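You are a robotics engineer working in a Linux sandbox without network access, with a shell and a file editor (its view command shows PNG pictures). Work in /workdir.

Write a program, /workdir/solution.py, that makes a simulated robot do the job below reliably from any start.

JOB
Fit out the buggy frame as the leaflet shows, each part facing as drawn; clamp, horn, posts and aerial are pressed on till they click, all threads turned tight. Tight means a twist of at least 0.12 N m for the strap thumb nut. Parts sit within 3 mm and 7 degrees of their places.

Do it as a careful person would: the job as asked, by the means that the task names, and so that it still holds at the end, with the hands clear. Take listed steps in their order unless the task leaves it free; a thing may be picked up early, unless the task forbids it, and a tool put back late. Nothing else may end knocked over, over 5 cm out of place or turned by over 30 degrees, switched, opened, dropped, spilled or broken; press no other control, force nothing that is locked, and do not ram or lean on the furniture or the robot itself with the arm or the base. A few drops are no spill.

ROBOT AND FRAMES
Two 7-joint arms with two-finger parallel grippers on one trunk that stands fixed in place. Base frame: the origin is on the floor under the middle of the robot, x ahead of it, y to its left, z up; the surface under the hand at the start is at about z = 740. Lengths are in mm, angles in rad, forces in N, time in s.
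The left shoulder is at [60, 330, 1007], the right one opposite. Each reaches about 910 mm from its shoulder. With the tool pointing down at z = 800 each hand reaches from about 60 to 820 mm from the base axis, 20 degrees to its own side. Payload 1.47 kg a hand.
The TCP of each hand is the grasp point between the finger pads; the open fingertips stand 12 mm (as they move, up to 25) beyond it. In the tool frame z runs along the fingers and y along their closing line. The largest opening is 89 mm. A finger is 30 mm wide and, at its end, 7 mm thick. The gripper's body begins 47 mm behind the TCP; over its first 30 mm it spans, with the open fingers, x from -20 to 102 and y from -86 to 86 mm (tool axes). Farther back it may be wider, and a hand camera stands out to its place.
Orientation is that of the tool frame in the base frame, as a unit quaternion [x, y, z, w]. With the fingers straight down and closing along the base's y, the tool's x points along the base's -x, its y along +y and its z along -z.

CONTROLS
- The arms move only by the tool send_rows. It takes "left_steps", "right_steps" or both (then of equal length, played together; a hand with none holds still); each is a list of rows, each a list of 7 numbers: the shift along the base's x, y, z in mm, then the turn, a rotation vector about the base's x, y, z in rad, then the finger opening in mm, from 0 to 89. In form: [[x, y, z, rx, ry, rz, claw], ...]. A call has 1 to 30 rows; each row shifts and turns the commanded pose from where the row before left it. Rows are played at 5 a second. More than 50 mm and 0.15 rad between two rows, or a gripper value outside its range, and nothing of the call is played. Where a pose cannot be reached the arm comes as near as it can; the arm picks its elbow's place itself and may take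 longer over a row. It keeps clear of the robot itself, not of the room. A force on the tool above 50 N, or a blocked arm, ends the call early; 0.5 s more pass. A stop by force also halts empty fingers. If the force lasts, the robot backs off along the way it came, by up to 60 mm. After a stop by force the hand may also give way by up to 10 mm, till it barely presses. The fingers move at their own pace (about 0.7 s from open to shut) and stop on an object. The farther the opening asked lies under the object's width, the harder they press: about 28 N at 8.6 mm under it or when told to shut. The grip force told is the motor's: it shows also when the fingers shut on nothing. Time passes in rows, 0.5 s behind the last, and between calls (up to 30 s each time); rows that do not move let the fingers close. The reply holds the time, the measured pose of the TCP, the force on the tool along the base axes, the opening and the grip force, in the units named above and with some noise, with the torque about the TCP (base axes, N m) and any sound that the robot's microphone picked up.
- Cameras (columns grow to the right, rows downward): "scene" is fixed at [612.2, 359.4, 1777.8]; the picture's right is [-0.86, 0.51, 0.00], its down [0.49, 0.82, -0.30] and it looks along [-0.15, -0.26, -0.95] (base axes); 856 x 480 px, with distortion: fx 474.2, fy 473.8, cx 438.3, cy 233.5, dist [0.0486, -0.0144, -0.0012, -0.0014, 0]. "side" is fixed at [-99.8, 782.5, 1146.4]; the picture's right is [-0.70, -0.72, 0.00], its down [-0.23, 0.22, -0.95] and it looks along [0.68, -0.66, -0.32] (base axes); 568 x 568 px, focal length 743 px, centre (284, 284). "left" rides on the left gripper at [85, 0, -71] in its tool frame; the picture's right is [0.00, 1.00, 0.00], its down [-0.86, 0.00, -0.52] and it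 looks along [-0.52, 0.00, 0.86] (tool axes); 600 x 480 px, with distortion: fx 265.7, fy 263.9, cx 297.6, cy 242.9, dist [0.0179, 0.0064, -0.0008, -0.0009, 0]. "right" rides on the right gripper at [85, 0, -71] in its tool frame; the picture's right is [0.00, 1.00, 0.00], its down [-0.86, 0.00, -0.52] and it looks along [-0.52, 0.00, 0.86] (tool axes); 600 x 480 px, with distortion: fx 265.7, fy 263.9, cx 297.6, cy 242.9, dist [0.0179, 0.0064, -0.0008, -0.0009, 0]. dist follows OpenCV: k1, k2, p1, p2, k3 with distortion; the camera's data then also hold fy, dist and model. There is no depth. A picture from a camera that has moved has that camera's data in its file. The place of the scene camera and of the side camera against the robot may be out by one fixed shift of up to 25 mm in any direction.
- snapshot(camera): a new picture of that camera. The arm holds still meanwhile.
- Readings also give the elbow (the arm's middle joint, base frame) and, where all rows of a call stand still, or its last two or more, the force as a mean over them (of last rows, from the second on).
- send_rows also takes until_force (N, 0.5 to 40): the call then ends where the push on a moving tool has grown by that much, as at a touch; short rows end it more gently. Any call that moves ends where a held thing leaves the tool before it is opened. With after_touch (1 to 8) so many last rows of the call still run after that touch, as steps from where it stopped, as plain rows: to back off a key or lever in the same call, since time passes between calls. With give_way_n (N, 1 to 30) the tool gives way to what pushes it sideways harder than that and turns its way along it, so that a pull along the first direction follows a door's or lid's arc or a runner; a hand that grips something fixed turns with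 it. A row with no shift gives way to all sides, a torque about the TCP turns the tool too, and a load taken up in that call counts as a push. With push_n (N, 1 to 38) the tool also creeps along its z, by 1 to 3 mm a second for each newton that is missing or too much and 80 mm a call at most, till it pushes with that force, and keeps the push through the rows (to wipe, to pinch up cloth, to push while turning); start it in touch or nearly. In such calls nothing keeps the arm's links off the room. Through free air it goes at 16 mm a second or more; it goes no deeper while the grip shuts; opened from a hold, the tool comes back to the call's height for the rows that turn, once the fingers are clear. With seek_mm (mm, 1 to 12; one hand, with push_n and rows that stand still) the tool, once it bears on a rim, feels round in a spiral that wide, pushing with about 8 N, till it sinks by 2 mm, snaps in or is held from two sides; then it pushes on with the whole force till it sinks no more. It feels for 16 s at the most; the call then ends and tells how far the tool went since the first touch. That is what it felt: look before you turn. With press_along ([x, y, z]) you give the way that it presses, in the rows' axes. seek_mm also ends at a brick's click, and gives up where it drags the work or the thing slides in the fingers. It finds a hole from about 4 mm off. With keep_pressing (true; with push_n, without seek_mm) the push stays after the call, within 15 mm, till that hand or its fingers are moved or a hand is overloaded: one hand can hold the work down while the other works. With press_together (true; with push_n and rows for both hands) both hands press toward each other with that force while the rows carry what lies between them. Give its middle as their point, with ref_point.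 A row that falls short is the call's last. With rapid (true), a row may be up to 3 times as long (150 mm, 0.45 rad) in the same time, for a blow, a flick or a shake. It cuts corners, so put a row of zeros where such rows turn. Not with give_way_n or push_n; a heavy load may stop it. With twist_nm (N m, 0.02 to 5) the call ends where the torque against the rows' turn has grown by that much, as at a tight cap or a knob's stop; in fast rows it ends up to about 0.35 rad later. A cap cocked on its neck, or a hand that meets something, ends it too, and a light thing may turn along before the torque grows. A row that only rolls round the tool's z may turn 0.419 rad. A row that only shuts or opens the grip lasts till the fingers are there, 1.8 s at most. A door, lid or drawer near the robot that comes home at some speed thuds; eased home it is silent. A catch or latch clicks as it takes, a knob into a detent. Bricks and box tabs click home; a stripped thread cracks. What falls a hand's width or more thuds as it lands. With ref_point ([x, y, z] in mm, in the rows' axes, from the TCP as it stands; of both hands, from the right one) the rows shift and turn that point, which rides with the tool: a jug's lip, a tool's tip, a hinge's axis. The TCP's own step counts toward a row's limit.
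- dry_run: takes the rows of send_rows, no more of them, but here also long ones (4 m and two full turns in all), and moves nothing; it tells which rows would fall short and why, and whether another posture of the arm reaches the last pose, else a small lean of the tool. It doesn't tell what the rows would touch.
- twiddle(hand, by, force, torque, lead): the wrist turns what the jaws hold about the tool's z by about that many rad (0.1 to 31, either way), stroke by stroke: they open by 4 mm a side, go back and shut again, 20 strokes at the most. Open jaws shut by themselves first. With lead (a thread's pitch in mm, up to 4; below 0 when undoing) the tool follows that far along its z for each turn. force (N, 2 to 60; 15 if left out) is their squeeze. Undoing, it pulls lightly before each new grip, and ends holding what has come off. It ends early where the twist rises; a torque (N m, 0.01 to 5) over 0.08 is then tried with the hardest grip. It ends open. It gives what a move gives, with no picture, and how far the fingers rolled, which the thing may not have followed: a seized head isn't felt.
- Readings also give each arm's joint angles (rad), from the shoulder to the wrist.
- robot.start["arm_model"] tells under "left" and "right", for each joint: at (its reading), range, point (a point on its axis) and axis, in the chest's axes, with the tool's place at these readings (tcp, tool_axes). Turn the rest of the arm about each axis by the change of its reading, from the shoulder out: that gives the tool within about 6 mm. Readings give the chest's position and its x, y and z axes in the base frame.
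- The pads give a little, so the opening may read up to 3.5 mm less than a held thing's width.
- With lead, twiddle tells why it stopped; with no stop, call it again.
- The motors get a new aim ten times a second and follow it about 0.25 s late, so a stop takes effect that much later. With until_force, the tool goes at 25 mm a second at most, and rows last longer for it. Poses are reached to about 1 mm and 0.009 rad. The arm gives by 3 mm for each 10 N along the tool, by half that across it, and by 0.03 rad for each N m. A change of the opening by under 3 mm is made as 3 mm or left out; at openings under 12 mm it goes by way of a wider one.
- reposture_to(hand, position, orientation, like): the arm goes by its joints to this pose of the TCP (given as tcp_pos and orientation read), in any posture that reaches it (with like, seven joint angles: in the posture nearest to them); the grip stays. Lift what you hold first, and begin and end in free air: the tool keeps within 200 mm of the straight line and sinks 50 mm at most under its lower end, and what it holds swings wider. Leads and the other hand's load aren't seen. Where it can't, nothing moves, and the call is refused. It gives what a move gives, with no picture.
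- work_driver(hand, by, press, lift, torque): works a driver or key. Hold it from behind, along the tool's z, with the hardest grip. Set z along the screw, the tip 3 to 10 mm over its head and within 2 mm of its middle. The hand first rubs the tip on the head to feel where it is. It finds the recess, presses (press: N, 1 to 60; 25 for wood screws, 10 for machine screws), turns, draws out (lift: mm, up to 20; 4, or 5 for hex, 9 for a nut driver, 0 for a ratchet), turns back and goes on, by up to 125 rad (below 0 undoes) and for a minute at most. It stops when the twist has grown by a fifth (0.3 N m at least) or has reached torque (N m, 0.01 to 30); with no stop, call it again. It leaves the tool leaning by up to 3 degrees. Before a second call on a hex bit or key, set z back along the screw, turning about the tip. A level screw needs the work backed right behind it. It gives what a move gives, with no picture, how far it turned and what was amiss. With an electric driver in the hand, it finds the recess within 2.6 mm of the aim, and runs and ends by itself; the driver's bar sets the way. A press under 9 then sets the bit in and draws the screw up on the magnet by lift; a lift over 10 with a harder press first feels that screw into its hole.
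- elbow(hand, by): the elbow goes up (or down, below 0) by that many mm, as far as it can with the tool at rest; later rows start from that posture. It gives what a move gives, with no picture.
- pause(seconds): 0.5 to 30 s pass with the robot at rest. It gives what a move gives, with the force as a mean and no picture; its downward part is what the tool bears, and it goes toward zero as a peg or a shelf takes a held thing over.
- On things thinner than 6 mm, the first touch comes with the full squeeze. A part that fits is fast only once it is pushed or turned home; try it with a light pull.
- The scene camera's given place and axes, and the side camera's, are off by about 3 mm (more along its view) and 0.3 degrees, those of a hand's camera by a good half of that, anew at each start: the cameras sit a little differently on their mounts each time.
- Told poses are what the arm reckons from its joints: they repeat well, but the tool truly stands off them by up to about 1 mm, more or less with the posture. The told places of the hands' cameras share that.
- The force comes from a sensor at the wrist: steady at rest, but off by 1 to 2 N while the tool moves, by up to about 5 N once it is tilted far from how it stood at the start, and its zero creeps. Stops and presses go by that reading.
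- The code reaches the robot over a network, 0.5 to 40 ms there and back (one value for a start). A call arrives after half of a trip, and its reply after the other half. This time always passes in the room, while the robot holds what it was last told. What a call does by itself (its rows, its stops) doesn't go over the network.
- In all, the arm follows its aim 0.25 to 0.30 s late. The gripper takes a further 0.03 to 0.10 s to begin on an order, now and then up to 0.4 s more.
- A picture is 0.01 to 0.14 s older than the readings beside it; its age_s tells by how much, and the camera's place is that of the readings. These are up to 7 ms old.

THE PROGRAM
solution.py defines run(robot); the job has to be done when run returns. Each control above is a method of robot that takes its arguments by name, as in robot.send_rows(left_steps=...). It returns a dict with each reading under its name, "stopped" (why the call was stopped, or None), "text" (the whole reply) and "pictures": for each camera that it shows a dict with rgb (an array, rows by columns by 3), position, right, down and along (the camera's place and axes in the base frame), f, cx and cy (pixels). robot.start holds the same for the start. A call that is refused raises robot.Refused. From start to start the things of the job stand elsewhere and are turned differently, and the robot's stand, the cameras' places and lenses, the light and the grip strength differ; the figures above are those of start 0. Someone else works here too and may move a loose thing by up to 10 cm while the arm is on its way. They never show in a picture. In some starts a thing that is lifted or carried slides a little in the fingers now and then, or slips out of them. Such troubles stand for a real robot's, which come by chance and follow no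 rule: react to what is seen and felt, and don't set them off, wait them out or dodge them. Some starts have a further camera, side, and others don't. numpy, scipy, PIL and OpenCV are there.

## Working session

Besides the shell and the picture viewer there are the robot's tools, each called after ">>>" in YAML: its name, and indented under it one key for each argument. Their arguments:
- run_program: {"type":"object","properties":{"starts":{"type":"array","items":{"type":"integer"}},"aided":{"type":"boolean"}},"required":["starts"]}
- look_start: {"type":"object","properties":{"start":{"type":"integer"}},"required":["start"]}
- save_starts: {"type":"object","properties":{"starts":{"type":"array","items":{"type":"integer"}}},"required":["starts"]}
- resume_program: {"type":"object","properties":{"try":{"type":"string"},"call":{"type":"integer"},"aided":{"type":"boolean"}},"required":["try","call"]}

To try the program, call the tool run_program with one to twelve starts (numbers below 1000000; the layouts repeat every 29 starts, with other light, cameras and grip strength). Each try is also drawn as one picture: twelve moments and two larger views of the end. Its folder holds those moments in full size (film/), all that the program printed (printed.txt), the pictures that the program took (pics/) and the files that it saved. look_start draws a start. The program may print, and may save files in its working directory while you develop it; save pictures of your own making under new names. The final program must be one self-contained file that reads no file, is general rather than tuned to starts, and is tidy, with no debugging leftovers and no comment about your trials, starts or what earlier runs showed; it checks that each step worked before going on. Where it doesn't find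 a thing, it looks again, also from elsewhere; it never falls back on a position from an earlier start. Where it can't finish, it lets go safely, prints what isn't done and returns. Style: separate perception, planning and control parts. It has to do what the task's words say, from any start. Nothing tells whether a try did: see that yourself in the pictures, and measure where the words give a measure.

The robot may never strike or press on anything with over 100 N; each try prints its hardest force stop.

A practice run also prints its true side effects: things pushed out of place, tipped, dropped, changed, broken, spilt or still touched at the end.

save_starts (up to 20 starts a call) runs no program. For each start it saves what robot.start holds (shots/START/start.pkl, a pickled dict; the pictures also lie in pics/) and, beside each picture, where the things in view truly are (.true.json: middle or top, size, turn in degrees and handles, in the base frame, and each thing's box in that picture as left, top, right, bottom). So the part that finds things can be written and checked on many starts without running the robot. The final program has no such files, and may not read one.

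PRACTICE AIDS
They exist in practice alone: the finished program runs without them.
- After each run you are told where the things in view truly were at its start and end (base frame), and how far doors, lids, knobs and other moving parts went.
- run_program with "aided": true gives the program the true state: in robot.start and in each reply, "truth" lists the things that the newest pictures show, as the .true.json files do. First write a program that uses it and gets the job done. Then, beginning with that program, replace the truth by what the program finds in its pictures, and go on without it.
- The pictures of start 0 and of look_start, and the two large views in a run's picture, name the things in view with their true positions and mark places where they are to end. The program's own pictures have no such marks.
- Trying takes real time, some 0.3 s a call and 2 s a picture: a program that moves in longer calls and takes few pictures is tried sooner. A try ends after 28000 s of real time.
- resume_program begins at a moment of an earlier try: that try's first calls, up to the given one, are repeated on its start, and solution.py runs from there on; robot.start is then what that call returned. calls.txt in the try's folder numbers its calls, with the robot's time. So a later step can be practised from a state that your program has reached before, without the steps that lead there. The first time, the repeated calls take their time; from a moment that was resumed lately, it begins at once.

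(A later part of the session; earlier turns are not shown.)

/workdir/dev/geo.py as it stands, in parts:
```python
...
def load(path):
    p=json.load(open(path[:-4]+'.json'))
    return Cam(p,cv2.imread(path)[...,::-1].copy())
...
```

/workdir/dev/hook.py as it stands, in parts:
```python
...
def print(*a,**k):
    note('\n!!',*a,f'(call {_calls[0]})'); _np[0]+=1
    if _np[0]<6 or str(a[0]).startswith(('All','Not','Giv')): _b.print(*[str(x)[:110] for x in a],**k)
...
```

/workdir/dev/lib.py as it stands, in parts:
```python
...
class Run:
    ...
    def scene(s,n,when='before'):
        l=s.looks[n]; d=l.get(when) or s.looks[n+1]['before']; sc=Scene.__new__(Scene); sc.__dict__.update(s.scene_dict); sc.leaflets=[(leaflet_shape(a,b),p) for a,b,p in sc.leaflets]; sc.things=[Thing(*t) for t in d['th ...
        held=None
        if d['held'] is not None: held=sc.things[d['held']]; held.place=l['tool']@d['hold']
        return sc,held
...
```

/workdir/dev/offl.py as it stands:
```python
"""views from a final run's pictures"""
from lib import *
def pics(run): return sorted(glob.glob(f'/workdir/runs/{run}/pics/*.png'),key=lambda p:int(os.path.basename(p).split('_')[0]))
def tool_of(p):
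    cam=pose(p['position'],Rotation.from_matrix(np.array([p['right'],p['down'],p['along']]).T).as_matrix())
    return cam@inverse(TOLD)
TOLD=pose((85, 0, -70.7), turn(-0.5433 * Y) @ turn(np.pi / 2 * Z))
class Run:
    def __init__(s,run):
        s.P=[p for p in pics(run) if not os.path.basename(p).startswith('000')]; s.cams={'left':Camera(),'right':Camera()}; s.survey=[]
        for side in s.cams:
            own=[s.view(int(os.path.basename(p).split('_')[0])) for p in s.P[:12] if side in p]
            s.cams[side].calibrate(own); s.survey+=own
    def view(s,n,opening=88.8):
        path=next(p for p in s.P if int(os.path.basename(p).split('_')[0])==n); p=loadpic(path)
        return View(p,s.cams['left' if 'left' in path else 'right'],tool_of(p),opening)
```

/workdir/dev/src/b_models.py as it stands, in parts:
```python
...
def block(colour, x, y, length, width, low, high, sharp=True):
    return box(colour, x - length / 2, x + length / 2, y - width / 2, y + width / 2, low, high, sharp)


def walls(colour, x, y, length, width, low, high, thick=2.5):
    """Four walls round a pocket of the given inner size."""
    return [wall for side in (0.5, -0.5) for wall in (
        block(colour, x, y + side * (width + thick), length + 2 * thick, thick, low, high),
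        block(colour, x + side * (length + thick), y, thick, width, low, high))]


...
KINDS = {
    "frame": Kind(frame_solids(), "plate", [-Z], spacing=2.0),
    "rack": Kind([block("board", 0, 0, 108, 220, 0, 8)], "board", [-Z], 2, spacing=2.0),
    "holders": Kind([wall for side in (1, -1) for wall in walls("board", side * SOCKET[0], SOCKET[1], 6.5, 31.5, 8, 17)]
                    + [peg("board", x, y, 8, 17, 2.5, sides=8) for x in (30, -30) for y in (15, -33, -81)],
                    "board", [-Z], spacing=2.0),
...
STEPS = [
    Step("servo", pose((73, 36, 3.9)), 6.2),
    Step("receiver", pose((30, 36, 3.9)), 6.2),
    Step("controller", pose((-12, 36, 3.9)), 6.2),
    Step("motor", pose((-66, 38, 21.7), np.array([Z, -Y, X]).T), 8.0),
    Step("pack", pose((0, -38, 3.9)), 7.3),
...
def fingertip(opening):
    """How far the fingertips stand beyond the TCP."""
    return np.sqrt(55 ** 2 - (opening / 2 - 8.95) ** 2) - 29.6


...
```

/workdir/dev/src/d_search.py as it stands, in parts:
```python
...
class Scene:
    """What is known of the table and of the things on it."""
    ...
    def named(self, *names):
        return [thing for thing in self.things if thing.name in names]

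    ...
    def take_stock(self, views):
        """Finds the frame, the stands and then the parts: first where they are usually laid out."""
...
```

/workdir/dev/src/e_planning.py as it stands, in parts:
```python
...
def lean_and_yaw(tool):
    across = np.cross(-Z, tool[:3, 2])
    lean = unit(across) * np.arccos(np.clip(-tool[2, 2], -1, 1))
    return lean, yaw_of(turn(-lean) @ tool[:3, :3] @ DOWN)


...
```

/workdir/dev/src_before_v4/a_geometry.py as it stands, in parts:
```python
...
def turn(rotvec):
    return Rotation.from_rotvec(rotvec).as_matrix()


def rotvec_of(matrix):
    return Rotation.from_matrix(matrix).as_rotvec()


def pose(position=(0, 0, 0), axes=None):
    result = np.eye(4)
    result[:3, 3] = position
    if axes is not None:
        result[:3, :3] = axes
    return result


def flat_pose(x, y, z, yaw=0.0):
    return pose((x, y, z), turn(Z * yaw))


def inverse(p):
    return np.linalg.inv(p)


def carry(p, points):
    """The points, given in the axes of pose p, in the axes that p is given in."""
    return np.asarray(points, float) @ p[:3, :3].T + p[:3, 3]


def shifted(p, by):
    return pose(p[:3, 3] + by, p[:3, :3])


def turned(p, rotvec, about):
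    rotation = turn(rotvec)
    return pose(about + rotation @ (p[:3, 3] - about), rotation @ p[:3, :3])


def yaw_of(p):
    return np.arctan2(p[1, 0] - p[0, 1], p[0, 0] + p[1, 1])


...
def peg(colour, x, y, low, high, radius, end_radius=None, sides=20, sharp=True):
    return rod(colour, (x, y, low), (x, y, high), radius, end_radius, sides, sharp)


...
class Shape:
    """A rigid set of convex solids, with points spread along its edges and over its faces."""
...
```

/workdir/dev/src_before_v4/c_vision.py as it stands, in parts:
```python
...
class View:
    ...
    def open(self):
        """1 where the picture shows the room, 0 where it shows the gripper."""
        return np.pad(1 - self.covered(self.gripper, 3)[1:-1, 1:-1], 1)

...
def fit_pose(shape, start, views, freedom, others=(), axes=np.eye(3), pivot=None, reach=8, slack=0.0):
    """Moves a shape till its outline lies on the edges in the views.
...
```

```bash
cd /workdir; cat > dev/t_237.py <<'E'
from offl import *
R=Run('060_start237')
F=flat_pose(577.5,10.5,740,-np.pi/2) if False else pose((577.5,10.5,740),turn(-np.pi/2*Z))
step=STEPS[5]
def seated(F): return [(KINDS[s.name].shape,F@s.place) for s in STEPS[:5]] if hasattr(STEPS[0],'place') else None
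print(step)
def frame(v,F):
    for play in (3,1):
        f=fit_pose(KINDS['frame'].shape,F,[v],play*np.array([1,1,.2,.001,.001,.006]),[v.gripper+bodies(F)],pivot=np.array([83,36,41.]),reach=int(3+4*play)); F=f.place
    return F,f.share
import dataclasses
fld=dataclasses.fields(step)[1].name
def bodies(F): return [(KINDS[s.name].shape,F@getattr(s,fld)) for s in STEPS[:5]]
for n,op,held in [(540,13.9,1),(543,13.9,1),(545,13.9,1),(555,30,0),(558,88.8,0),(565,88.8,0),(575,13.9,1),(578,13.9,1),(582,13.9,1),(595,30,0),(598,88.8,0),(615,13.9,1),(620,13.9,1),(630,30,0),(633,88.8,0),(655,13.9,1),(667,30,0),(670,88.8,0),(696,13.9,1),(708,30,0),(711,88.8,0),(732,13.9,1),(743,30,0),(746,88.8,0),(767,13.9,1),(783,30,0),(786,88.8,0),(805,60,0)]:
    v=R.view(n,op); Fn,sh=frame(v,F)
    seat=Fn@getattr(step,fld); others=bodies(Fn)+[(KINDS['frame'].shape,Fn)]
    if held:
        p=carry(v.tool,(fingertip(op)-6)*Z); best=None
        for dz in (-8,-6,-4,-2):
          for yaw in (-.15,0,.15):
            st=pose(p+dz*Z,turn(yaw*Z)@seat[:3,:3])
            f=fit_pose(KINDS['horn'].shape,st,[v],(1,1,1,.02,.02,.1),[v.gripper+others],reach=8)
            if best is None or f.share>best.share: best=f
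        f=best
    else:
        f=max((fit_pose(KINDS['horn'].shape,turned(shifted(seat,1.5*Z),y*Z,seat[:3,3]),[v],(1,1,1,.03,.03,.1),[v.gripper+others],reach=8) for y in (-.15,0,.15)),key=lambda f:f.share)
    d=inverse(seat)@f.place
    print(n,'held' if held else 'free','frame %.2f'%sh,Fn[:2,3].round(1),'yaw %.1f'%np.degrees(yaw_of(Fn)),'| horn %.2f'%f.share,d[:3,3].round(1),np.degrees(rotvec_of(d[:3,:3])).round(1),'tool yaw %.1f'%np.degrees(lean_and_yaw(v.tool)[1]))
E
cd dev && python3 t_237.py 2>&1 | tail -32
```

```text
Step(name='horn', seat=array([[ 1. ,  0. ,  0. , 83. ],
       [ 0. ,  1. ,  0. , 36. ],
       [ 0. ,  0. ,  1. , 41.6],
       [ 0. ,  0. ,  0. ,  1. ]]), entry=5.6, fastening='click', crown=(0, 0, 13))
540 held frame 0.52 [580.9   5.8] yaw -89.4 | horn 0.89 [ 1.   1.1 48.2] [ -0.7   0.2 -18.1] tool yaw -9.5
543 held frame 0.47 [580.9   6.2] yaw -89.5 | horn 0.79 [ 0.3 -2.  30.1] [-0.3 -0.3 -6.7] tool yaw 1.0
545 held frame 0.42 [581.1   6.1] yaw -89.5 | horn 0.39 [ 3.  -3.1 13.2] [-0.4 -0.1 -9.7] tool yaw 0.6
555 free frame 0.56 [580.7   6. ] yaw -89.5 | horn 0.73 [ 0.7 -0.5  0.8] [-0.7 -0.3 -5.7] tool yaw 0.5
558 free frame 0.45 [580.5   6. ] yaw -89.5 | horn 0.73 [ 0.9 -0.5  2. ] [ 0.1 -0.1 -4.9] tool yaw -89.8
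565 free frame 0.48 [581.1   6.1] yaw -89.5 | horn 0.73 [ 1.  -0.3  0.6] [-0.7  0.1 -3.4] tool yaw -29.9
575 held frame 0.55 [580.9   5.9] yaw -89.5 | horn 0.80 [ 1.  -0.9 47.9] [-1.5  0.  -3.1] tool yaw -6.9
578 held frame 0.49 [580.8   6.2] yaw -89.5 | horn 0.66 [ 1.  -1.3 30.1] [0.2 0.1 2.2] tool yaw -1.1
582 held frame 0.45 [580.9   6.1] yaw -89.5 | horn 0.37 [1.2 0.6 9.7] [-0.4 -0.   3.6] tool yaw -0.6
595 free frame 0.56 [581.   6.] yaw -89.5 | horn 0.67 [0.2 0.3 1.7] [0.1 0.6 6. ] tool yaw -0.6
598 free frame 0.42 [580.3   6.1] yaw -89.5 | horn 0.77 [0.5 0.9 1.9] [0.1 0.6 4.2] tool yaw -119.7
615 held frame 0.56 [580.9   6. ] yaw -89.5 | horn 0.87 [ 0.3  0.  46.6] [-1.5  0.   4.3] tool yaw 3.4
620 held frame 0.38 [580.7   6.3] yaw -89.4 | horn 0.39 [1.6 0.6 8.7] [ 0.  -0.  -0.1] tool yaw 0.5
630 free frame 0.54 [580.9   6.2] yaw -89.5 | horn 0.59 [ 0.7 -0.   1.4] [ -0.2  -0.2 -11.7] tool yaw 0.9
633 free frame 0.45 [580.5   6.1] yaw -89.6 | horn 0.77 [1.1 0.4 1.7] [  0.2  -0.3 -12.4] tool yaw -90.1
655 held frame 0.43 [580.9   6.3] yaw -89.5 | horn 0.38 [ 1.6 -0.1  9.3] [-0.   0.   1.2] tool yaw 0.6
667 free frame 0.57 [581.   6.] yaw -89.5 | horn 0.66 [0.5 0.3 1.7] [  0.2  -0.1 -10.6] tool yaw 0.9
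670 free frame 0.45 [580.5   6.1] yaw -89.5 | horn 0.78 [1.1 0.7 1.4] [  0.3   0.2 -11.3] tool yaw -120.1
696 held frame 0.38 [580.7   6. ] yaw -89.4 | horn 0.46 [1.9 0.2 9.7] [-0.1  0.  -2.5] tool yaw 1.0
708 free frame 0.56 [581.2   5.9] yaw -89.5 | horn 0.58 [0.8 0.1 1.3] [-0.1  0.1 -8.6] tool yaw 1.0
711 free frame 0.44 [580.7   6. ] yaw -89.6 | horn 0.70 [1.2 0.6 1.3] [ 0.7 -0.  -8.1] tool yaw -90.0
732 held frame 0.41 [581.    6.3] yaw -89.4 | horn 0.40 [1.8 0.7 8.2] [  0.4  -0.1 -11.1] tool yaw 0.4
743 free frame 0.56 [580.8   5.8] yaw -89.5 | horn 0.61 [0.5 0.3 1.7] [ -0.   -0.  -11.4] tool yaw 0.8
746 free frame 0.47 [580.8   6. ] yaw -89.6 | horn 0.80 [0.7 0.9 1.2] [ -0.   -0.3 -11.3] tool yaw -90.2
767 held frame 0.45 [580.9   6.3] yaw -89.5 | horn 0.50 [ 2.2 -0.   8.6] [-0.5 -0.1 -3.2] tool yaw 1.5
783 free frame 0.56 [581.   6.] yaw -89.5 | horn 0.74 [0.9 0.  1.5] [ 0.1 -0.5 -5.2] tool yaw 1.1
786 free frame 0.44 [580.6   6.1] yaw -89.5 | horn 0.75 [1.1 0.4 1.5] [ 0.4  0.1 -2.7] tool yaw -89.9
805 free frame 0.50 [581.1   6. ] yaw -89.5 | horn 0.73 [ 0.1 -0.4  1.3] [ 0.  -0.2 -5.4] tool yaw 1.3
```

```bash
cd /workdir; cat dev/hook.py | cut -c1-220; python3 - <<'E'
import json,glob
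f=sorted(glob.glob('/workdir/shots/0/pics/*scene*.true.json'))
print(f); d=json.load(open(f[0])); print(type(d)); t=d if isinstance(d,list) else d.get('things',d)
for x in (t if isinstance(t,list) else t.items()): print(str(x)[:230])
E
```

```text
# ---- dev hook (not part of the final program)
import pickle as _pk, traceback as _tb, time as _time, builtins as _b
np.set_printoptions(suppress=True,linewidth=200)
_looks=[]; _job=[]; _log=open('log.txt','w'); _calls=[0]
def note(*a,end='\n'): _b.print(*a,end=end,file=_log,flush=True)
_np=[0]
def print(*a,**k):
    note('\n!!',*a,f'(call {_calls[0]})'); _np[0]+=1
    if _np[0]<6 or str(a[0]).startswith(('All','Not','Giv')): _b.print(*[str(x)[:110] for x in a],**k)
def note_fit(name,fit,before,near):
    change=fit.place@inverse(before)
    note(f"{name} {fit.share:.2f}",*(carry(change,near)-near).round(1),"|",*np.degrees(rotvec_of(change[:3,:3])).round(1),end="; ")
def brief(r): return ' / '.join(l for l in r['text'].split('\n') if not l.startswith(('left_','right_','chest','clock','truth','left joints','right joints')))[:500]
_TRUE={'servo':'steering servo','receiver':'receiver','controller':'speed controller','motor':'buggy motor','pack':'drive pack','horn':'servo horn','clamp':'motor clamp','buffer':'front buffer','strap':'pack strap','brac
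_truth=[[]]
def true_places(job,thing):
    T=[t for t in _truth[0] if t['name']==_TRUE.get(thing.name)]
    if not T: return ''
    t=min(T,key=lambda t:np.linalg.norm(thing.middle-t['centre']))
    c=carry(thing.place,thing.kind.shape.corners); tilt=np.degrees(np.arccos(np.clip(thing.place[2,2],-1,1)))
    return f"TRUE {(t['centre']-thing.middle).round(1)} tilt {t.get('tilt')}/{tilt:.0f} yaw {t['yaw']}/{np.degrees(yaw_of(thing.place)):.0f}"
class _Counting:
    def __init__(s,robot,start): s._r=robot; s.start=start; s.Refused=robot.Refused
    def __getattr__(s,name):
        f=getattr(s._r,name)
        def g(**k):
            _calls[0]+=1
            r=f(**k)
            if r.get('truth'): _truth[0]=r['truth']
            if r.get('heard') and r['heard']!='snap': note(f'[call {_calls[0]} heard {r["heard"]}]')
            if r.get('stopped') and not any(w in r['stopped'] for w in ('as much as was asked','it sank and bears','torque asked')): note(f'[call {_calls[0]} {name} stopped: {r["stopped"]}]')
            return r
        return g
def _state(hand):
    sc=_job[0].scene
    return dict(things=[(t.name,t.place.copy(),t.score,t.seated) for t in sc.things] if sc else [],
                held=sc.things.index(hand.thing) if hand.thing else None,hold=None if hand.hold is None else hand.hold.copy())
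_look=Hand.look
def _hlook(self):
    cam=copy.copy(self.camera)
    v=_look(self)
    _looks.append(dict(side=self.side,mount=cam.mount,table=cam.table,window=cam.window,opening=self.opening,tool=self.tool,angles=self.angles,before=_state(self),truth=_truth[0]))
    note(f'#{len(_looks)-1}',end=' ')
    return v
Hand.look=_hlook
_play=Hand.play
def _hplay(self,*a,**k):
    if _looks and 'after' not in _looks[-1]: _looks[-1]['after']=_state(_job[0].hands[_looks[-1]['side']])
    return _play(self,*a,**k)
Hand.play=_hplay
def _scene_dict(sc): return dict({k:v for k,v in sc.__dict__.items() if k not in('things','haunts')},leaflets=[(a.lows[0,1],a.highs[0,1],p) for a,p in sc.leaflets]) if sc else None
def _plain(r): return {k:v for k,v in r.items() if k!='pictures'}
_init=Job.__init__
_saved=_pk.load(open(RESUME,'rb')) if RESUME else None
def _jinit(self,robot):
    _init(self,_Counting(robot,_saved['start'] if _saved else robot.start)); _job.append(self)
Job.__init__=_jinit
def _checkpoint(job,label):
    hands={s:dict(cam=h.camera.__dict__,reply=_plain(h.reply),parked=h.parked,claw=h.claw) for s,h in job.hands.items()}
    _pk.dump(dict(start=_plain(job.robot.start),calls=_calls[0],scene=_scene_dict(job.scene),hands=hands,done=_done,
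                  things=[(t.name,t.place,t.score,t.seated) for t in job.scene.things]),open(f'state{label}.pkl','wb'))
    note(f'<<state{label} call {_calls[0]} clock {max(h.reply["clock"] for h in job.hands.values())} real {_time.time()-_t0:.0f} cpu {_time.process_time():.0f}>>')
_done=[]; _t0=_time.time()
_survey=Job.survey
def _hsurvey(self):
    if not _saved:
        _survey(self); note('missing',self.scene.missing()); return _checkpoint(self,'S')
    _calls[0]=_saved['calls']; _done.extend(_saved['done'])
    self.scene=Scene.__new__(Scene); self.scene.__dict__.update(_saved['scene']); self.scene.haunts=[]; self.scene.leaflets=[(leaflet_shape(a,b),p) for a,b,p in self.scene.leaflets]; self.scene.things=[Thing(*t) for t in
    for t in self.scene.things: t.place=pose(t.place[:3,3],Rotation.from_matrix(t.place[:3,:3]).as_matrix())
    for s,h in self.hands.items():
        d=_saved['hands'][s]; h.camera.__dict__.update(d['cam']); h.read(d['reply']); h.parked,h.claw=d['parked'],d['claw']
Job.survey=_hsurvey
_fit=Job.fit
def _hfit(self,step):
    i=[k for k,s in enumerate(STEPS) if s is step][0]
    if (i in _done and self.fitted(step)) or (ONLY is not None and i not in ONLY): return
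    _fit(self,step); _done.append(i); _checkpoint(self,i)
Job.fit=_hfit
_recheck=Job.recheck
Job.recheck=lambda self,step: _recheck(self,step) if self.fitted(step) else None
_run=run
def run(robot):
    try: _run(robot)
    except Exception: note(_tb.format_exc()); _b.print(_tb.format_exc()[-300:])
    finally:
        if _looks and 'after' not in _looks[-1]: _looks[-1]['after']=_state(_job[0].hands[_looks[-1]['side']])
        _pk.dump((_looks,_scene_dict(_job[0].scene),_plain(_job[0].robot.start)),open('looks.pkl','wb'))
['/workdir/shots/0/pics/000_scene.true.json']
<class 'dict'>
{'name': 'buggy motor', 'centre': [557.0, 420.0, 758.0], 'size': [63.0, 36.0, 36.0], 'yaw': 94.0, 'tilt': 0, 'foot_top_z': [740.0, 776.0], 'box': [459, 378, 487, 412]}
{'name': 'speed controller', 'centre': [462.0, 416.0, 751.0], 'size': [34.0, 32.0, 23.0], 'yaw': 44.0, 'tilt': 0, 'foot_top_z': [740.0, 763.0], 'box': [498, 357, 518, 378]}
{'name': 'receiver', 'centre': [356.0, 371.0, 749.0], 'size': [26.0, 30.0, 18.0], 'yaw': -46.0, 'tilt': 0, 'foot_top_z': [740.0, 758.0], 'box': [531, 313, 547, 330]}
{'name': 'steering servo', 'centre': [397.0, -137.0, 762.0], 'size': [40.0, 20.0, 44.0], 'yaw': -110.0, 'tilt': 0, 'foot_top_z': [740.0, 783.0], 'box': [399, 131, 410, 154]}
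{'name': 'drive pack', 'centre': [393.0, 224.0, 751.0], 'size': [132.0, 46.0, 23.0], 'yaw': 168.0, 'tilt': 0, 'foot_top_z': [740.0, 763.0], 'box': [455, 268, 479, 286]}
{'name': 'pack strap', 'centre': [453.0, 13.0, 749.0], 'size': [176.0, 18.0, 18.0], 'yaw': -92.0, 'tilt': 0, 'foot_top_z': [740.0, 758.0], 'box': [396, 176, 437, 242]}
{'name': 'front buffer', 'centre': [470.0, 301.0, 749.0], 'size': [41.0, 124.0, 18.0], 'yaw': -86.0, 'tilt': 0, 'foot_top_z': [740.0, 758.0], 'box': [455, 305, 497, 345]}
{'name': 'buffer brace', 'centre': [355.0, 111.0, 748.0], 'size': [24.0, 90.0, 16.0], 'yaw': 163.0, 'tilt': 0, 'foot_top_z': [740.0, 756.0], 'box': [465, 203, 482, 242]}
{'name': 'short red damper stay', 'centre': [636.0, -145.0, 767.0], 'size': [5.0, 84.0, 38.0], 'yaw': -87.0, 'tilt': 0, 'foot_top_z': [748.0, 786.0], 'box': [291, 173, 327, 195]}
{'name': 'tall blue damper stay', 'centre': [639.0, -201.0, 774.0], 'size': [5.0, 84.0, 52.0], 'yaw': -87.0, 'tilt': 0, 'foot_top_z': [748.0, 800.0], 'box': [277, 150, 313, 173]}
{'name': 'motor clamp', 'centre': [740.0, 376.0, 748.0], 'size': [16.0, 60.0, 46.0], 'yaw': 102.0, 'tilt': 90, 'foot_top_z': [740.0, 756.0], 'box': [362, 403, 400, 443]}
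{'name': 'strap thumb nut', 'centre': [361.0, 15.0, 746.0], 'size': [22.0, 21.0, 12.0], 'yaw': 72.0, 'tilt': 0, 'foot_top_z': [740.0, 752.0], 'box': [446, 184, 455, 194]}
{'name': 'body post', 'centre': [524.0, -149.0, 778.0], 'size': [14.0, 14.0, 60.0], 'yaw': -87.0, 'tilt': 0, 'foot_top_z': [748.0, 808.0], 'box': [350, 153, 358, 168]}
{'name': 'strap thumb nut', 'centre': [771.0, -178.0, 746.0], 'size': [22.0, 21.0, 12.0], 'yaw': -18.0, 'tilt': 0, 'foot_top_z': [740.0, 752.0], 'box': [246, 200, 257, 208]}
{'name': 'body post', 'centre': [527.0, -209.0, 778.0], 'size': [14.0, 14.0, 60.0], 'yaw': -87.0, 'tilt': 0, 'foot_top_z': [748.0, 808.0], 'box': [336, 133, 345, 148]}
{'name': 'servo horn', 'centre': [397.0, -30.0, 746.0], 'size': [14.0, 32.0, 17.0], 'yaw': 104.0, 'tilt': 90, 'foot_top_z': [737.0, 755.0], 'box': [421, 174, 432, 188]}
```

```bash
cd /workdir; grep -n '"frame"' dev/src/b_models.py; sed -n 1,43p dev/src/b_models.py | grep -n "^def\|^class"; grep -n "def fit_pose" -A14 dev/src/c_vision.py; ls runs/060_start239/pics/*.png | sed 's/.*\///' | sort -n | tail -5; ls runs/005_start0/pics | head -30
```

```text
139:    "frame": Kind(frame_solids(), "plate", [-Z], spacing=2.0),
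25:def block(colour, x, y, length, width, low, high, sharp=True):
29:def walls(colour, x, y, length, width, low, high, thick=2.5):
36:def chamfered(a, b, cut):
40:def hole(x, y, level, radius):
218:def fit_pose(shape, start, views, freedom, others=(), axes=np.eye(3), pivot=None, reach=8, slack=0.0):
219-    """Moves a shape till its outline lies on the edges in the views.
220-
221-    freedom says how far it may be off along (mm) and about (rad) the three axes, slack by how many
222-    pixels each view may be off. others holds, for each view, the bodies that may hide it or lie behind it.
223-    """
224-    freedom = np.maximum(np.r_[freedom, [slack] * 2 * len(views)], 1e-6)
225-    pivot = shape.middle if pivot is None else pivot
226-    views = [copy.copy(view) for view in views]
227-    place, moved, fit = start, np.zeros(len(freedom)), Fit(start)
228-    for stage_reach, window in ((reach, 2.0), (4, 1.5), (3, 1.2), (3, 1.0)):
229-        about = carry(place, pivot)
230-        outlines = [Outline(v, shape, place, o) for v, o in zip(views, others or [()] * len(views))]
231-        slopes = [np.hstack([o.slopes(place, about, axes), np.kron(own, o.across)])
232-                  for o, own in zip(outlines, np.eye(len(views))) if len(o.local)]
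855_right.png
878_right.png
881_right.png
887_left.png
890_left.pngls: cannot access 'runs/005_start0/pics': No such file or directory
```

```bash
cd /workdir; cat > dev/t_axle.py <<'E'
from offl import *
import sys
def axle(x):
    s=[block("black", x, 0, 44, 38.2, 3.3, 29.1)]+walls("black", x, 0, 6.5, 31.5, 29.1, 37.9)
    for side in (1,-1): s+=[peg("steel", x + k * 15.1, side * 12.1, 29.1, 31.3, 2.3, sides=12) for k in (1, -1)]
    return Shape(s,1.0)
def studs(x,y,top,low): return Shape([peg("steel", x, y, low, top, 2.5)],0.7)
FR=KINDS['frame'].shape
for st,(fx,fy,yaw) in {233:(581,51,-90),236:(579,9,-90),237:(578,10,-90),239:(679,108,-91),241:(578,19,-92),242:(632,56,-91)}.items():
    R=Run(f'060_start{st}'); sc=Scene(R.survey,740.); sc.take_stock(R.survey); F=sc.named('frame')[0].place
    out={}
    for v in R.survey:
        pts=carry(F,np.array([[-150,0,20],[190,0,20.]]))
        if np.linalg.norm(v.eye-F[:3,3])>330: continue
        f=fit_pose(FR,F,[v],(2,2,.5,.002,.002,.01),[v.gripper],reach=6)
        if f.share<.35: continue
        for name,sh in (('rear',axle(-128.5)),('front',axle(128.5)),('packpocket',Shape(walls("black",0,-38,133.5,47.5,3.3,10.9),1.0)),('servopocket',Shape(walls("black",73,36,41.5,21.5,3.3,9.8),1.0)),('motorpocket',Shape(walls("black",-66,38,51.5,37.5,3.3,11.6),1.0))):
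            g=fit_pose(sh,f.place,[v],(3,3,.01,1e-4,1e-4,1e-4),[v.gripper],axes=f.place[:3,:3],reach=4)
            if g.share>.3: out.setdefault(name,[]).append((inverse(f.place)@g.place)[:2,3])
    print(st,{k:(len(a),np.median(a,0).round(1).tolist()) for k,a in out.items()},flush=True)
E
cd dev && timeout 560 python3 t_axle.py 2>&1 | tail
```

```text
233 {}
236 {}
237 {}
239 {}
241 {}
242 {}
```

```bash
cd /workdir; cat dev/t_stay.py | head -30 | cut -c1-200; grep -n "class Run" -A22 dev/*.py | grep -v "^dev/offl" | cut -c1-220 | head -40
```

```text
from lib import *
class H:
    def __init__(s,r,side,n):
        s.arm=Arm(r.start,side); s.thing=None; s.parked=False; s.tool=r.looks[n]['tool']; s.side=side
def chain(r,n,sc,th,step):
    hands={s:H(r,s,n) for s in ('left','right')}
    for _ in range(4):
        t0=time.time(); leg=next(filter(None,(Planner(hands,sc,th,step,[],g).plan() for g in ('square','skew','cramped'))),None)
        if not leg: print('   no way'); return
        print('  ',leg.side,'w',round(leg.width),'last',leg.last,'sq',leg.square,'cost',round(leg.cost,1),'tilts',[round(np.degrees(np.arccos(np.clip(-(p@leg.grip)[2,2],-1,1)))) for p in (leg.source,l
        if leg.last: return
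        th.place=leg.target; th.place=th.kind.resting(th.down,*th.middle[:2],740,0) if -th.down@th.place[2,:3]<0.999 else leg.target
if __name__=='__main__':
    r=Run('055_start232'); sc,_=r.scene(129); sc.lost={}; th=sc.named('tall stay')[0]; print(th.middle.round(),th.down); chain(r,129,sc,th,STEPS[12])
    r=Run('055_start226'); sc,_=r.scene(526); sc.lost={}; th=sc.named('tall stay')[0]
    vs=[r.view(525),r.view(526)]; print(sc.refit(th,vs),th.middle.round(),th.down,th.score)
    sc.things.remove(th); print([(t.middle.round(),t.down,round(t.score,2)) for n in (524,525,526) for t in sc.spot(['tall stay'],[r.view(n)],ROUGH.around(th.middle,200),0.35,usual=False)]); sc.things
    chain(r,526,sc,th,STEPS[12])
    for nm,st in (('tall stay',12),('short stay',13)):
        sc.things=[t for t in sc.things if t.name!=nm]
        th=Thing(nm,KINDS[nm].resting(Z,440,-230,740,0.5)); sc.things.append(th); print(nm,'upside down in the open'); chain(r,526,sc,th,STEPS[st])
        th.place=KINDS[nm].resting(X,440,-230,740,0.5); print(nm,'flat in the open'); chain(r,526,sc,th,STEPS[st]); sc.things.remove(th)
dev/lib.py:43:class Run:
dev/lib.py-44-    def __init__(s,name):
dev/lib.py-45-        s.dir=glob.glob(f'/workdir/runs/{name}*')[0]; s.looks,s.scene_dict,s.start=pickle.load(open(s.dir+'/looks.pkl','rb'))
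dev/lib.py-46-        s.files=[f for f in sorted(glob.glob(s.dir+'/pics/*.png'),key=lambda f:int(os.path.basename(f).split('_')[0])) if not os.path.basename(f).startswith('000') and ('left' in f or 'right' in f)]
dev/lib.py-47-        s.files=s.files[len(s.files)-len(s.looks):]
dev/lib.py-48-    def view(s,n):
dev/lib.py-49-        l=s.looks[n]; cam=Camera.__new__(Camera); cam.__dict__.update({k:l[k] for k in ('mount','table','window')})
dev/lib.py-50-        return View(loadpic(s.files[n]),cam,l['tool'],l['opening'])
dev/lib.py-51-    def scene(s,n,when='before'):
dev/lib.py-52-        l=s.looks[n]; d=l.get(when) or s.looks[n+1]['before']; sc=Scene.__new__(Scene); sc.__dict__.update(s.scene_dict); sc.leaflets=[(leaflet_shape(a,b),p) for a,b,p in sc.leaflets]; sc.things=[Thing(*t) 
dev/lib.py-53-        held=None
dev/lib.py-54-        if d['held'] is not None: held=sc.things[d['held']]; held.place=l['tool']@d['hold']
dev/lib.py-55-        return sc,held
dev/lib.py-56-def tile(ims,cols,size=330):
dev/lib.py-57-    out=[]
dev/lib.py-58-    for im in ims:
dev/lib.py-59-        k=size/max(im.shape[:2]); im=cv2.resize(im,None,fx=k,fy=k) if abs(k-1)>0.02 else im
dev/lib.py-60-        t=np.zeros((size,size,3),np.uint8); t[:im.shape[0],:im.shape[1]]=im[:size,:size]; out.append(t)
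dev/lib.py-61-    while len(out)%cols: out.append(out[0]*0)
dev/lib.py-62-    return np.vstack([np.hstack(out[i:i+cols]) for i in range(0,len(out),cols)])
dev/lib.py-63-
dev/lib.py-64-def told_place(picture):
dev/lib.py-65-    u, _, v = np.linalg.svd(np.array([picture["right"], picture["down"], picture["along"]]).T)
--
```

```bash
cd /workdir; cat > dev/t_axle.py <<'E'
from lib import *
import sys
def axle(x):
    s=[block("black", x, 0, 44, 38.2, 3.3, 29.1)]+walls("black", x, 0, 6.5, 31.5, 29.1, 37.9)
    for side in (1,-1): s+=[peg("steel", x + k * 15.1, side * 12.1, 29.1, 31.3, 2.3, sides=12) for k in (1, -1)]
    return Shape(s,1.0)
FR=KINDS['frame'].shape
subs=dict(rear=axle(-128.5),front=axle(128.5),pack=Shape(walls("black",0,-38,133.5,47.5,3.3,10.9),1.0),
 servo=Shape(walls("black",73,36,41.5,21.5,3.3,9.8),1.0),motor=Shape(walls("black",-66,38,51.5,37.5,3.3,11.6),1.0),
 wall=Shape([block("blue", -107.8, 37.6, 3.6, 36.8, 3.3, 40.2)],1.0),
 studF=Shape([peg("black", 78, -38, 3.3, 27.2, 4.35), peg("steel", 78, -38, 27.2, 39.2, 2.5)],0.7),
 studR=Shape([peg("black", -78, -38, 3.3, 27.2, 4.35), peg("steel", -78, -38, 27.2, 39.2, 2.5)],0.7))
out={}
for name in ('059_start217','059_start224','059_start227','059_start230','055_start229','055_start231'):
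    r=Run(name)
    for n in range(12,min(len(r.looks)-1,110)):
        sc,held=r.scene(n,'after'); fr=sc.named('frame')[0]; v=r.view(n)
        if np.linalg.norm(v.eye-fr.middle)>260: continue
        others=[v.gripper+sc.bodies(fr)]
        f=fit_pose(FR,fr.place,[v],(1,1,.5,.001,.001,.006),others,reach=5)
        if f.share<.45: continue
        got={}
        for k,sh in subs.items():
            g=fit_pose(sh,f.place,[v],(3,3,.01,1e-4,1e-4,1e-4),others,axes=f.place[:3,:3],reach=4)
            if g.share>.35: got[k]=(inverse(f.place)@g.place)[:2,3]
        for k in got:
            if 'pack' in got and k!='pack': out.setdefault(k,[]).append(got[k]-got['pack'])
for k,a in out.items(): a=np.array(a); print(k,len(a),'median',np.median(a,0).round(1),'quartiles x',np.percentile(a[:,0],[25,75]).round(1))
E
cd dev && timeout 570 python3 t_axle.py 2>&1 | tail
```

```text
rear 112 median [-0.8 -0.1] quartiles x [-1.7  0.1]
motor 123 median [-0.1  0.2] quartiles x [-0.3  0.1]
studF 203 median [ 0.1 -0.1] quartiles x [-0.2  0.3]
servo 235 median [0.2 0.2] quartiles x [-0.1  0.4]
wall 146 median [0.6 0. ] quartiles x [-0.4  1.4]
studR 216 median [0.  0.1] quartiles x [-0.3  0.2]
front 95 median [-0.2  0.1] quartiles x [-0.8  1.1]
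```

```bash
cd /workdir; cat > dev/t_239.py <<'E'
from offl import *
def axle(x):
    s=[block("black", x, 0, 44, 38.2, 3.3, 29.1)]+walls("black", x, 0, 6.5, 31.5, 29.1, 37.9)
    for side in (1,-1): s+=[peg("steel", x + k * 15.1, side * 12.1, 29.1, 31.3, 2.3, sides=12) for k in (1, -1)]
    return Shape(s,1.0)
R=Run('060_start239'); F=pose((679,108,740),turn(np.radians(-91.5)*Z)); FR=KINDS['frame'].shape
parts=lambda F:[(KINDS[s.name].shape,F@s.seat) for s in STEPS]
ims=[]
for n in (887,):
    v=R.view(n)
    for play in (3,1): F=fit_pose(FR,F,[v],play*np.array([1,1,.2,.001,.001,.006]),[v.gripper+parts(F)],pivot=np.array([-128.5,0,30.]),reach=int(3+4*play)).place
    g=fit_pose(axle(-128.5),F,[v],(3,3,.01,1e-4,1e-4,1e-4),[v.gripper+parts(F)],axes=F[:3,:3],reach=4)
    print('axle block vs model',(inverse(F)@g.place)[:2,3].round(1),g.share)
    seat=g.place@STEPS[12].seat; sh=KINDS['tall stay'].shape
    f=fit_pose(sh,seat,[v],(.7,.7,.1,.01,.08,.03),[v.gripper],axes=seat[:3,:3],pivot=np.zeros(3),reach=8)
    d=inverse(seat)@f.place; print('stay',round(f.share,2),'middle off',(carry(d,sh.middle)-sh.middle).round(1),'turn',np.degrees(rotvec_of(d[:3,:3])).round(1))
E
cd dev && python3 t_239.py
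```

```text
axle block vs model [-0.1  0.9] 0.25177304964539005
stay 0.79 middle off [-2.8 -0.8 -0.1] turn [ 0.2 -4.5 -0.3]
```

```bash
cd /workdir; cat > dev/t_239.py <<'E'
from offl import *
FR=KINDS['frame'].shape
parts=lambda F:[(KINDS[s.name].shape,F@s.seat) for s in STEPS]
for st,(bx,by,yaw) in {233:(581,-135,-90),234:(574,-273,-90.7),235:(515,-74.5,-93.4),236:(577,-177.5,-90.7),239:(674,-77.5,-91.5),240:(638,-285.5,-88.5),241:(570,-167,-92.3),242:(628,-130.5,-91.1)}.items():
    R=Run(f'060_start{st}'); F=pose((bx,by,740),turn(np.radians(yaw)*Z))@pose((-186,0,0)); F0=F
    n=int(os.path.basename(R.P[-2]).split('_')[0]); v=R.view(n)
    for play in (3,1): F=fit_pose(FR,F,[v],play*np.array([1,1,.2,.001,.001,.006]),[v.gripper+parts(F)],pivot=np.array([-128.5,0,30.]),reach=int(3+4*play)).place
    seat=F@STEPS[12].seat; sh=KINDS['tall stay'].shape; out=[]
    for fr in ((.7,.7,.1,.01,.08,.03),(3,3,.1,.001,.001,.03),(3,3,.1,.01,.08,.03)):
        f=fit_pose(sh,seat,[v],fr,[v.gripper],axes=seat[:3,:3],pivot=np.zeros(3),reach=8); d=inverse(seat)@f.place
        out.append(f"{f.share:.2f} mid {(carry(d,sh.middle)-sh.middle)[:2].round(1)} lean {np.degrees(rotvec_of(d[:3,:3]))[1]:.1f}")
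    print(st,'eye',carry(inverse(F),v.eye).round(),' | '.join(out),flush=True)
E
cd dev && python3 t_239.py
```

```text
233 eye [-48.  -5. 205.] 0.62 mid [-0.7  0.4] lean 0.8 | 0.47 mid [-0.3  0.5] lean 0.0 | 0.69 mid [-1.5  0.5] lean 2.6
234 eye [-101.   49.  215.] 0.64 mid [ 0.  -0.3] lean 0.2 | 0.63 mid [ 0.1 -0.5] lean 0.0 | 0.63 mid [ 0.1 -0.5] lean 0.1
235 eye [-116.  -79.  206.] 0.80 mid [-0.4 -0.3] lean -0.4 | 0.84 mid [-0.5 -0.3] lean 0.0 | 0.89 mid [-0.7 -0.3] lean 0.3
236 eye [-100.   50.  217.] 0.59 mid [-0.2 -0. ] lean -0.0 | 0.58 mid [-0.2  0.1] lean 0.0 | 0.59 mid [-0.2  0.2] lean 0.1
239 eye [-108.  -94.  197.] 0.77 mid [-2.8 -0.1] lean -4.6 | 0.42 mid [-4.8 -3. ] lean -0.0 | 0.81 mid [-2.9 -0.1] lean -4.3
240 eye [-180.  -26.  216.] 0.33 mid [-1.2 -0.4] lean -1.2 | 0.34 mid [-1.7 -0.5] lean 0.0 | 0.33 mid [-1.8 -0.4] lean 0.2
241 eye [-184.   -3.  215.] 0.51 mid [0.2 0.2] lean 0.2 | 0.51 mid [0.2 0.2] lean 0.0 | 0.51 mid [0.2 0.3] lean 0.2
242 eye [-97. -91. 197.] 0.58 mid [-0.5 -0.4] lean -0.0 | 0.58 mid [-0.5 -0.4] lean 0.0 | 0.58 mid [-0.6 -0.5] lean 0.2
```

```bash
cd /workdir; for f in runs/*/log.txt; do awk -v F=${f:5:12} '/^== /{p=$2} /seated/{ if(p=="tall"||p=="short"||p=="aerial:") print F,p,$0}' $f; done | sed -E 's/#.*seated/seated/' | grep -E "tilt ([2-9]|[1-9][0-9])/" | cut -c1-130 | head -30; echo; for f in runs/05[59]*/log.txt; do awk -v F=${f:5:12} '/^== /{p=$2} /down \[/{ if(p=="tall"||p=="short") {n[p]++; sub(/.*down/,""); l[p]=$0}} END{print F,"tall",n["tall"],l["tall"],"short",n["short"],l["short"]}' $f; done | cut -c1-140
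```

```text
029_start122 tall seated 0.85/0 -0.0 -6.0 0.0 | 0.0 0.0 180.0; TRUE [ 0.  -3.5  0.7] tilt 7/0 yaw -89.0/91
029_start122 tall seated 0.89/0 -0.2 -3.9 0.5 | -0.4 -7.1 -179.8; TRUE [-0.1 -1.4  0.5] tilt 7/4 yaw -89.0/91
041_start185 tall seated 0.87/0 0.8 5.4 -0.1 | -0.0 -0.8 -180.0; TRUE [1.4 2.  1.2] tilt 7/0 yaw -89.0/91
041_start185 tall seated 0.77/0 -0.5 1.7 0.7 | 0.2 -10.8 179.7; TRUE [ 0.1 -1.6  0.8] tilt 7/7 yaw -89.0/91
041_start191 tall seated 0.80/0 -0.6 3.5 -0.0 | -0.0 -0.0 0.2; TRUE [-0.8 -1.8 -0.2] tilt 4/0 yaw -89.0/-89
041_start191 tall seated 0.84/0 -0.8 2.7 0.3 | -1.6 -2.0 0.2; TRUE [-0.6 -1.  -0.6] tilt 4/3 yaw -89.0/-89
049_start211 aerial: seated 0.91 -1.1 5.4 -0.0 | -0.9 -0.4 -179.9; TRUE [-0.8  3.5 -0.1] tilt 7/0 yaw 88.0/88
049_start211 aerial: seated 0.79 0.2 2.0 0.8 | 0.3 10.2 -179.6; TRUE [ 0.5  0.3 -0.6] tilt 7/7 yaw 88.0/88
059_start230 aerial: seated 0.82 -0.0 5.3 8.1 | 0.2 -0.2 0.0; TRUE [ 0.5 -2.7 -7.6] tilt 7/0 yaw -89.0/-89
059_start230 aerial: seated 0.87 -0.1 3.4 -0.4 | -6.0 -0.2 -0.1; TRUE [ 0.6 -0.8  0.6] tilt 7/6 yaw -89.0/-89

055_start223 tall 3  [-0.1  1.2 -0.5] short 2  [-1.2 -0.5  0.3]
055_start225 tall 1  [0.4 1.2 0.3] short 3  [-1.  -0.1 -1.5]
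055_start226 tall 2  [ 0.1 -0.5 -7.7] short 2  [-0.3  0.5 -0. ]
055_start229 tall 2  [-0.7  0.3  0. ] short 5  [-0.8 -0.1  0.1]
055_start231 tall 2  [ 0.1  0.1 -0.6] short 1  [-0.4  0.2 -0.3]
055_start232 tall   short 1  [0.2 0.8 0.1]
059_start211 tall   short 1  [ 0.3  0.3 -0.1]
059_start217 tall 1  [1.  0.3 0.1] short 1  [ 0.7  0.1 -0.2]
059_start224 tall 1  [ 0.   0.  -0.6] short 1  [-0.2 -0.  -1.3]
059_start227 tall 1  [ 0.3 -0.1 -1.4] short 1  [-0.1  0.2  0.1]
059_start228 tall 1  [0.2 0.  0.1] short 1  [ 0.3  0.1 -0.7]
059_start230 tall 3  [-0.5  0.6  0.5] short 1  [-0.  -0.4 -0.6]
```

```bash
cd /workdir; cmp solution.py dev/final_v4.py && echo same; df -h /workdir | tail -1; du -sh runs
```

```text
same
/dev/vda        252G  6.0G   76G   8% /
4.3G	runs
```

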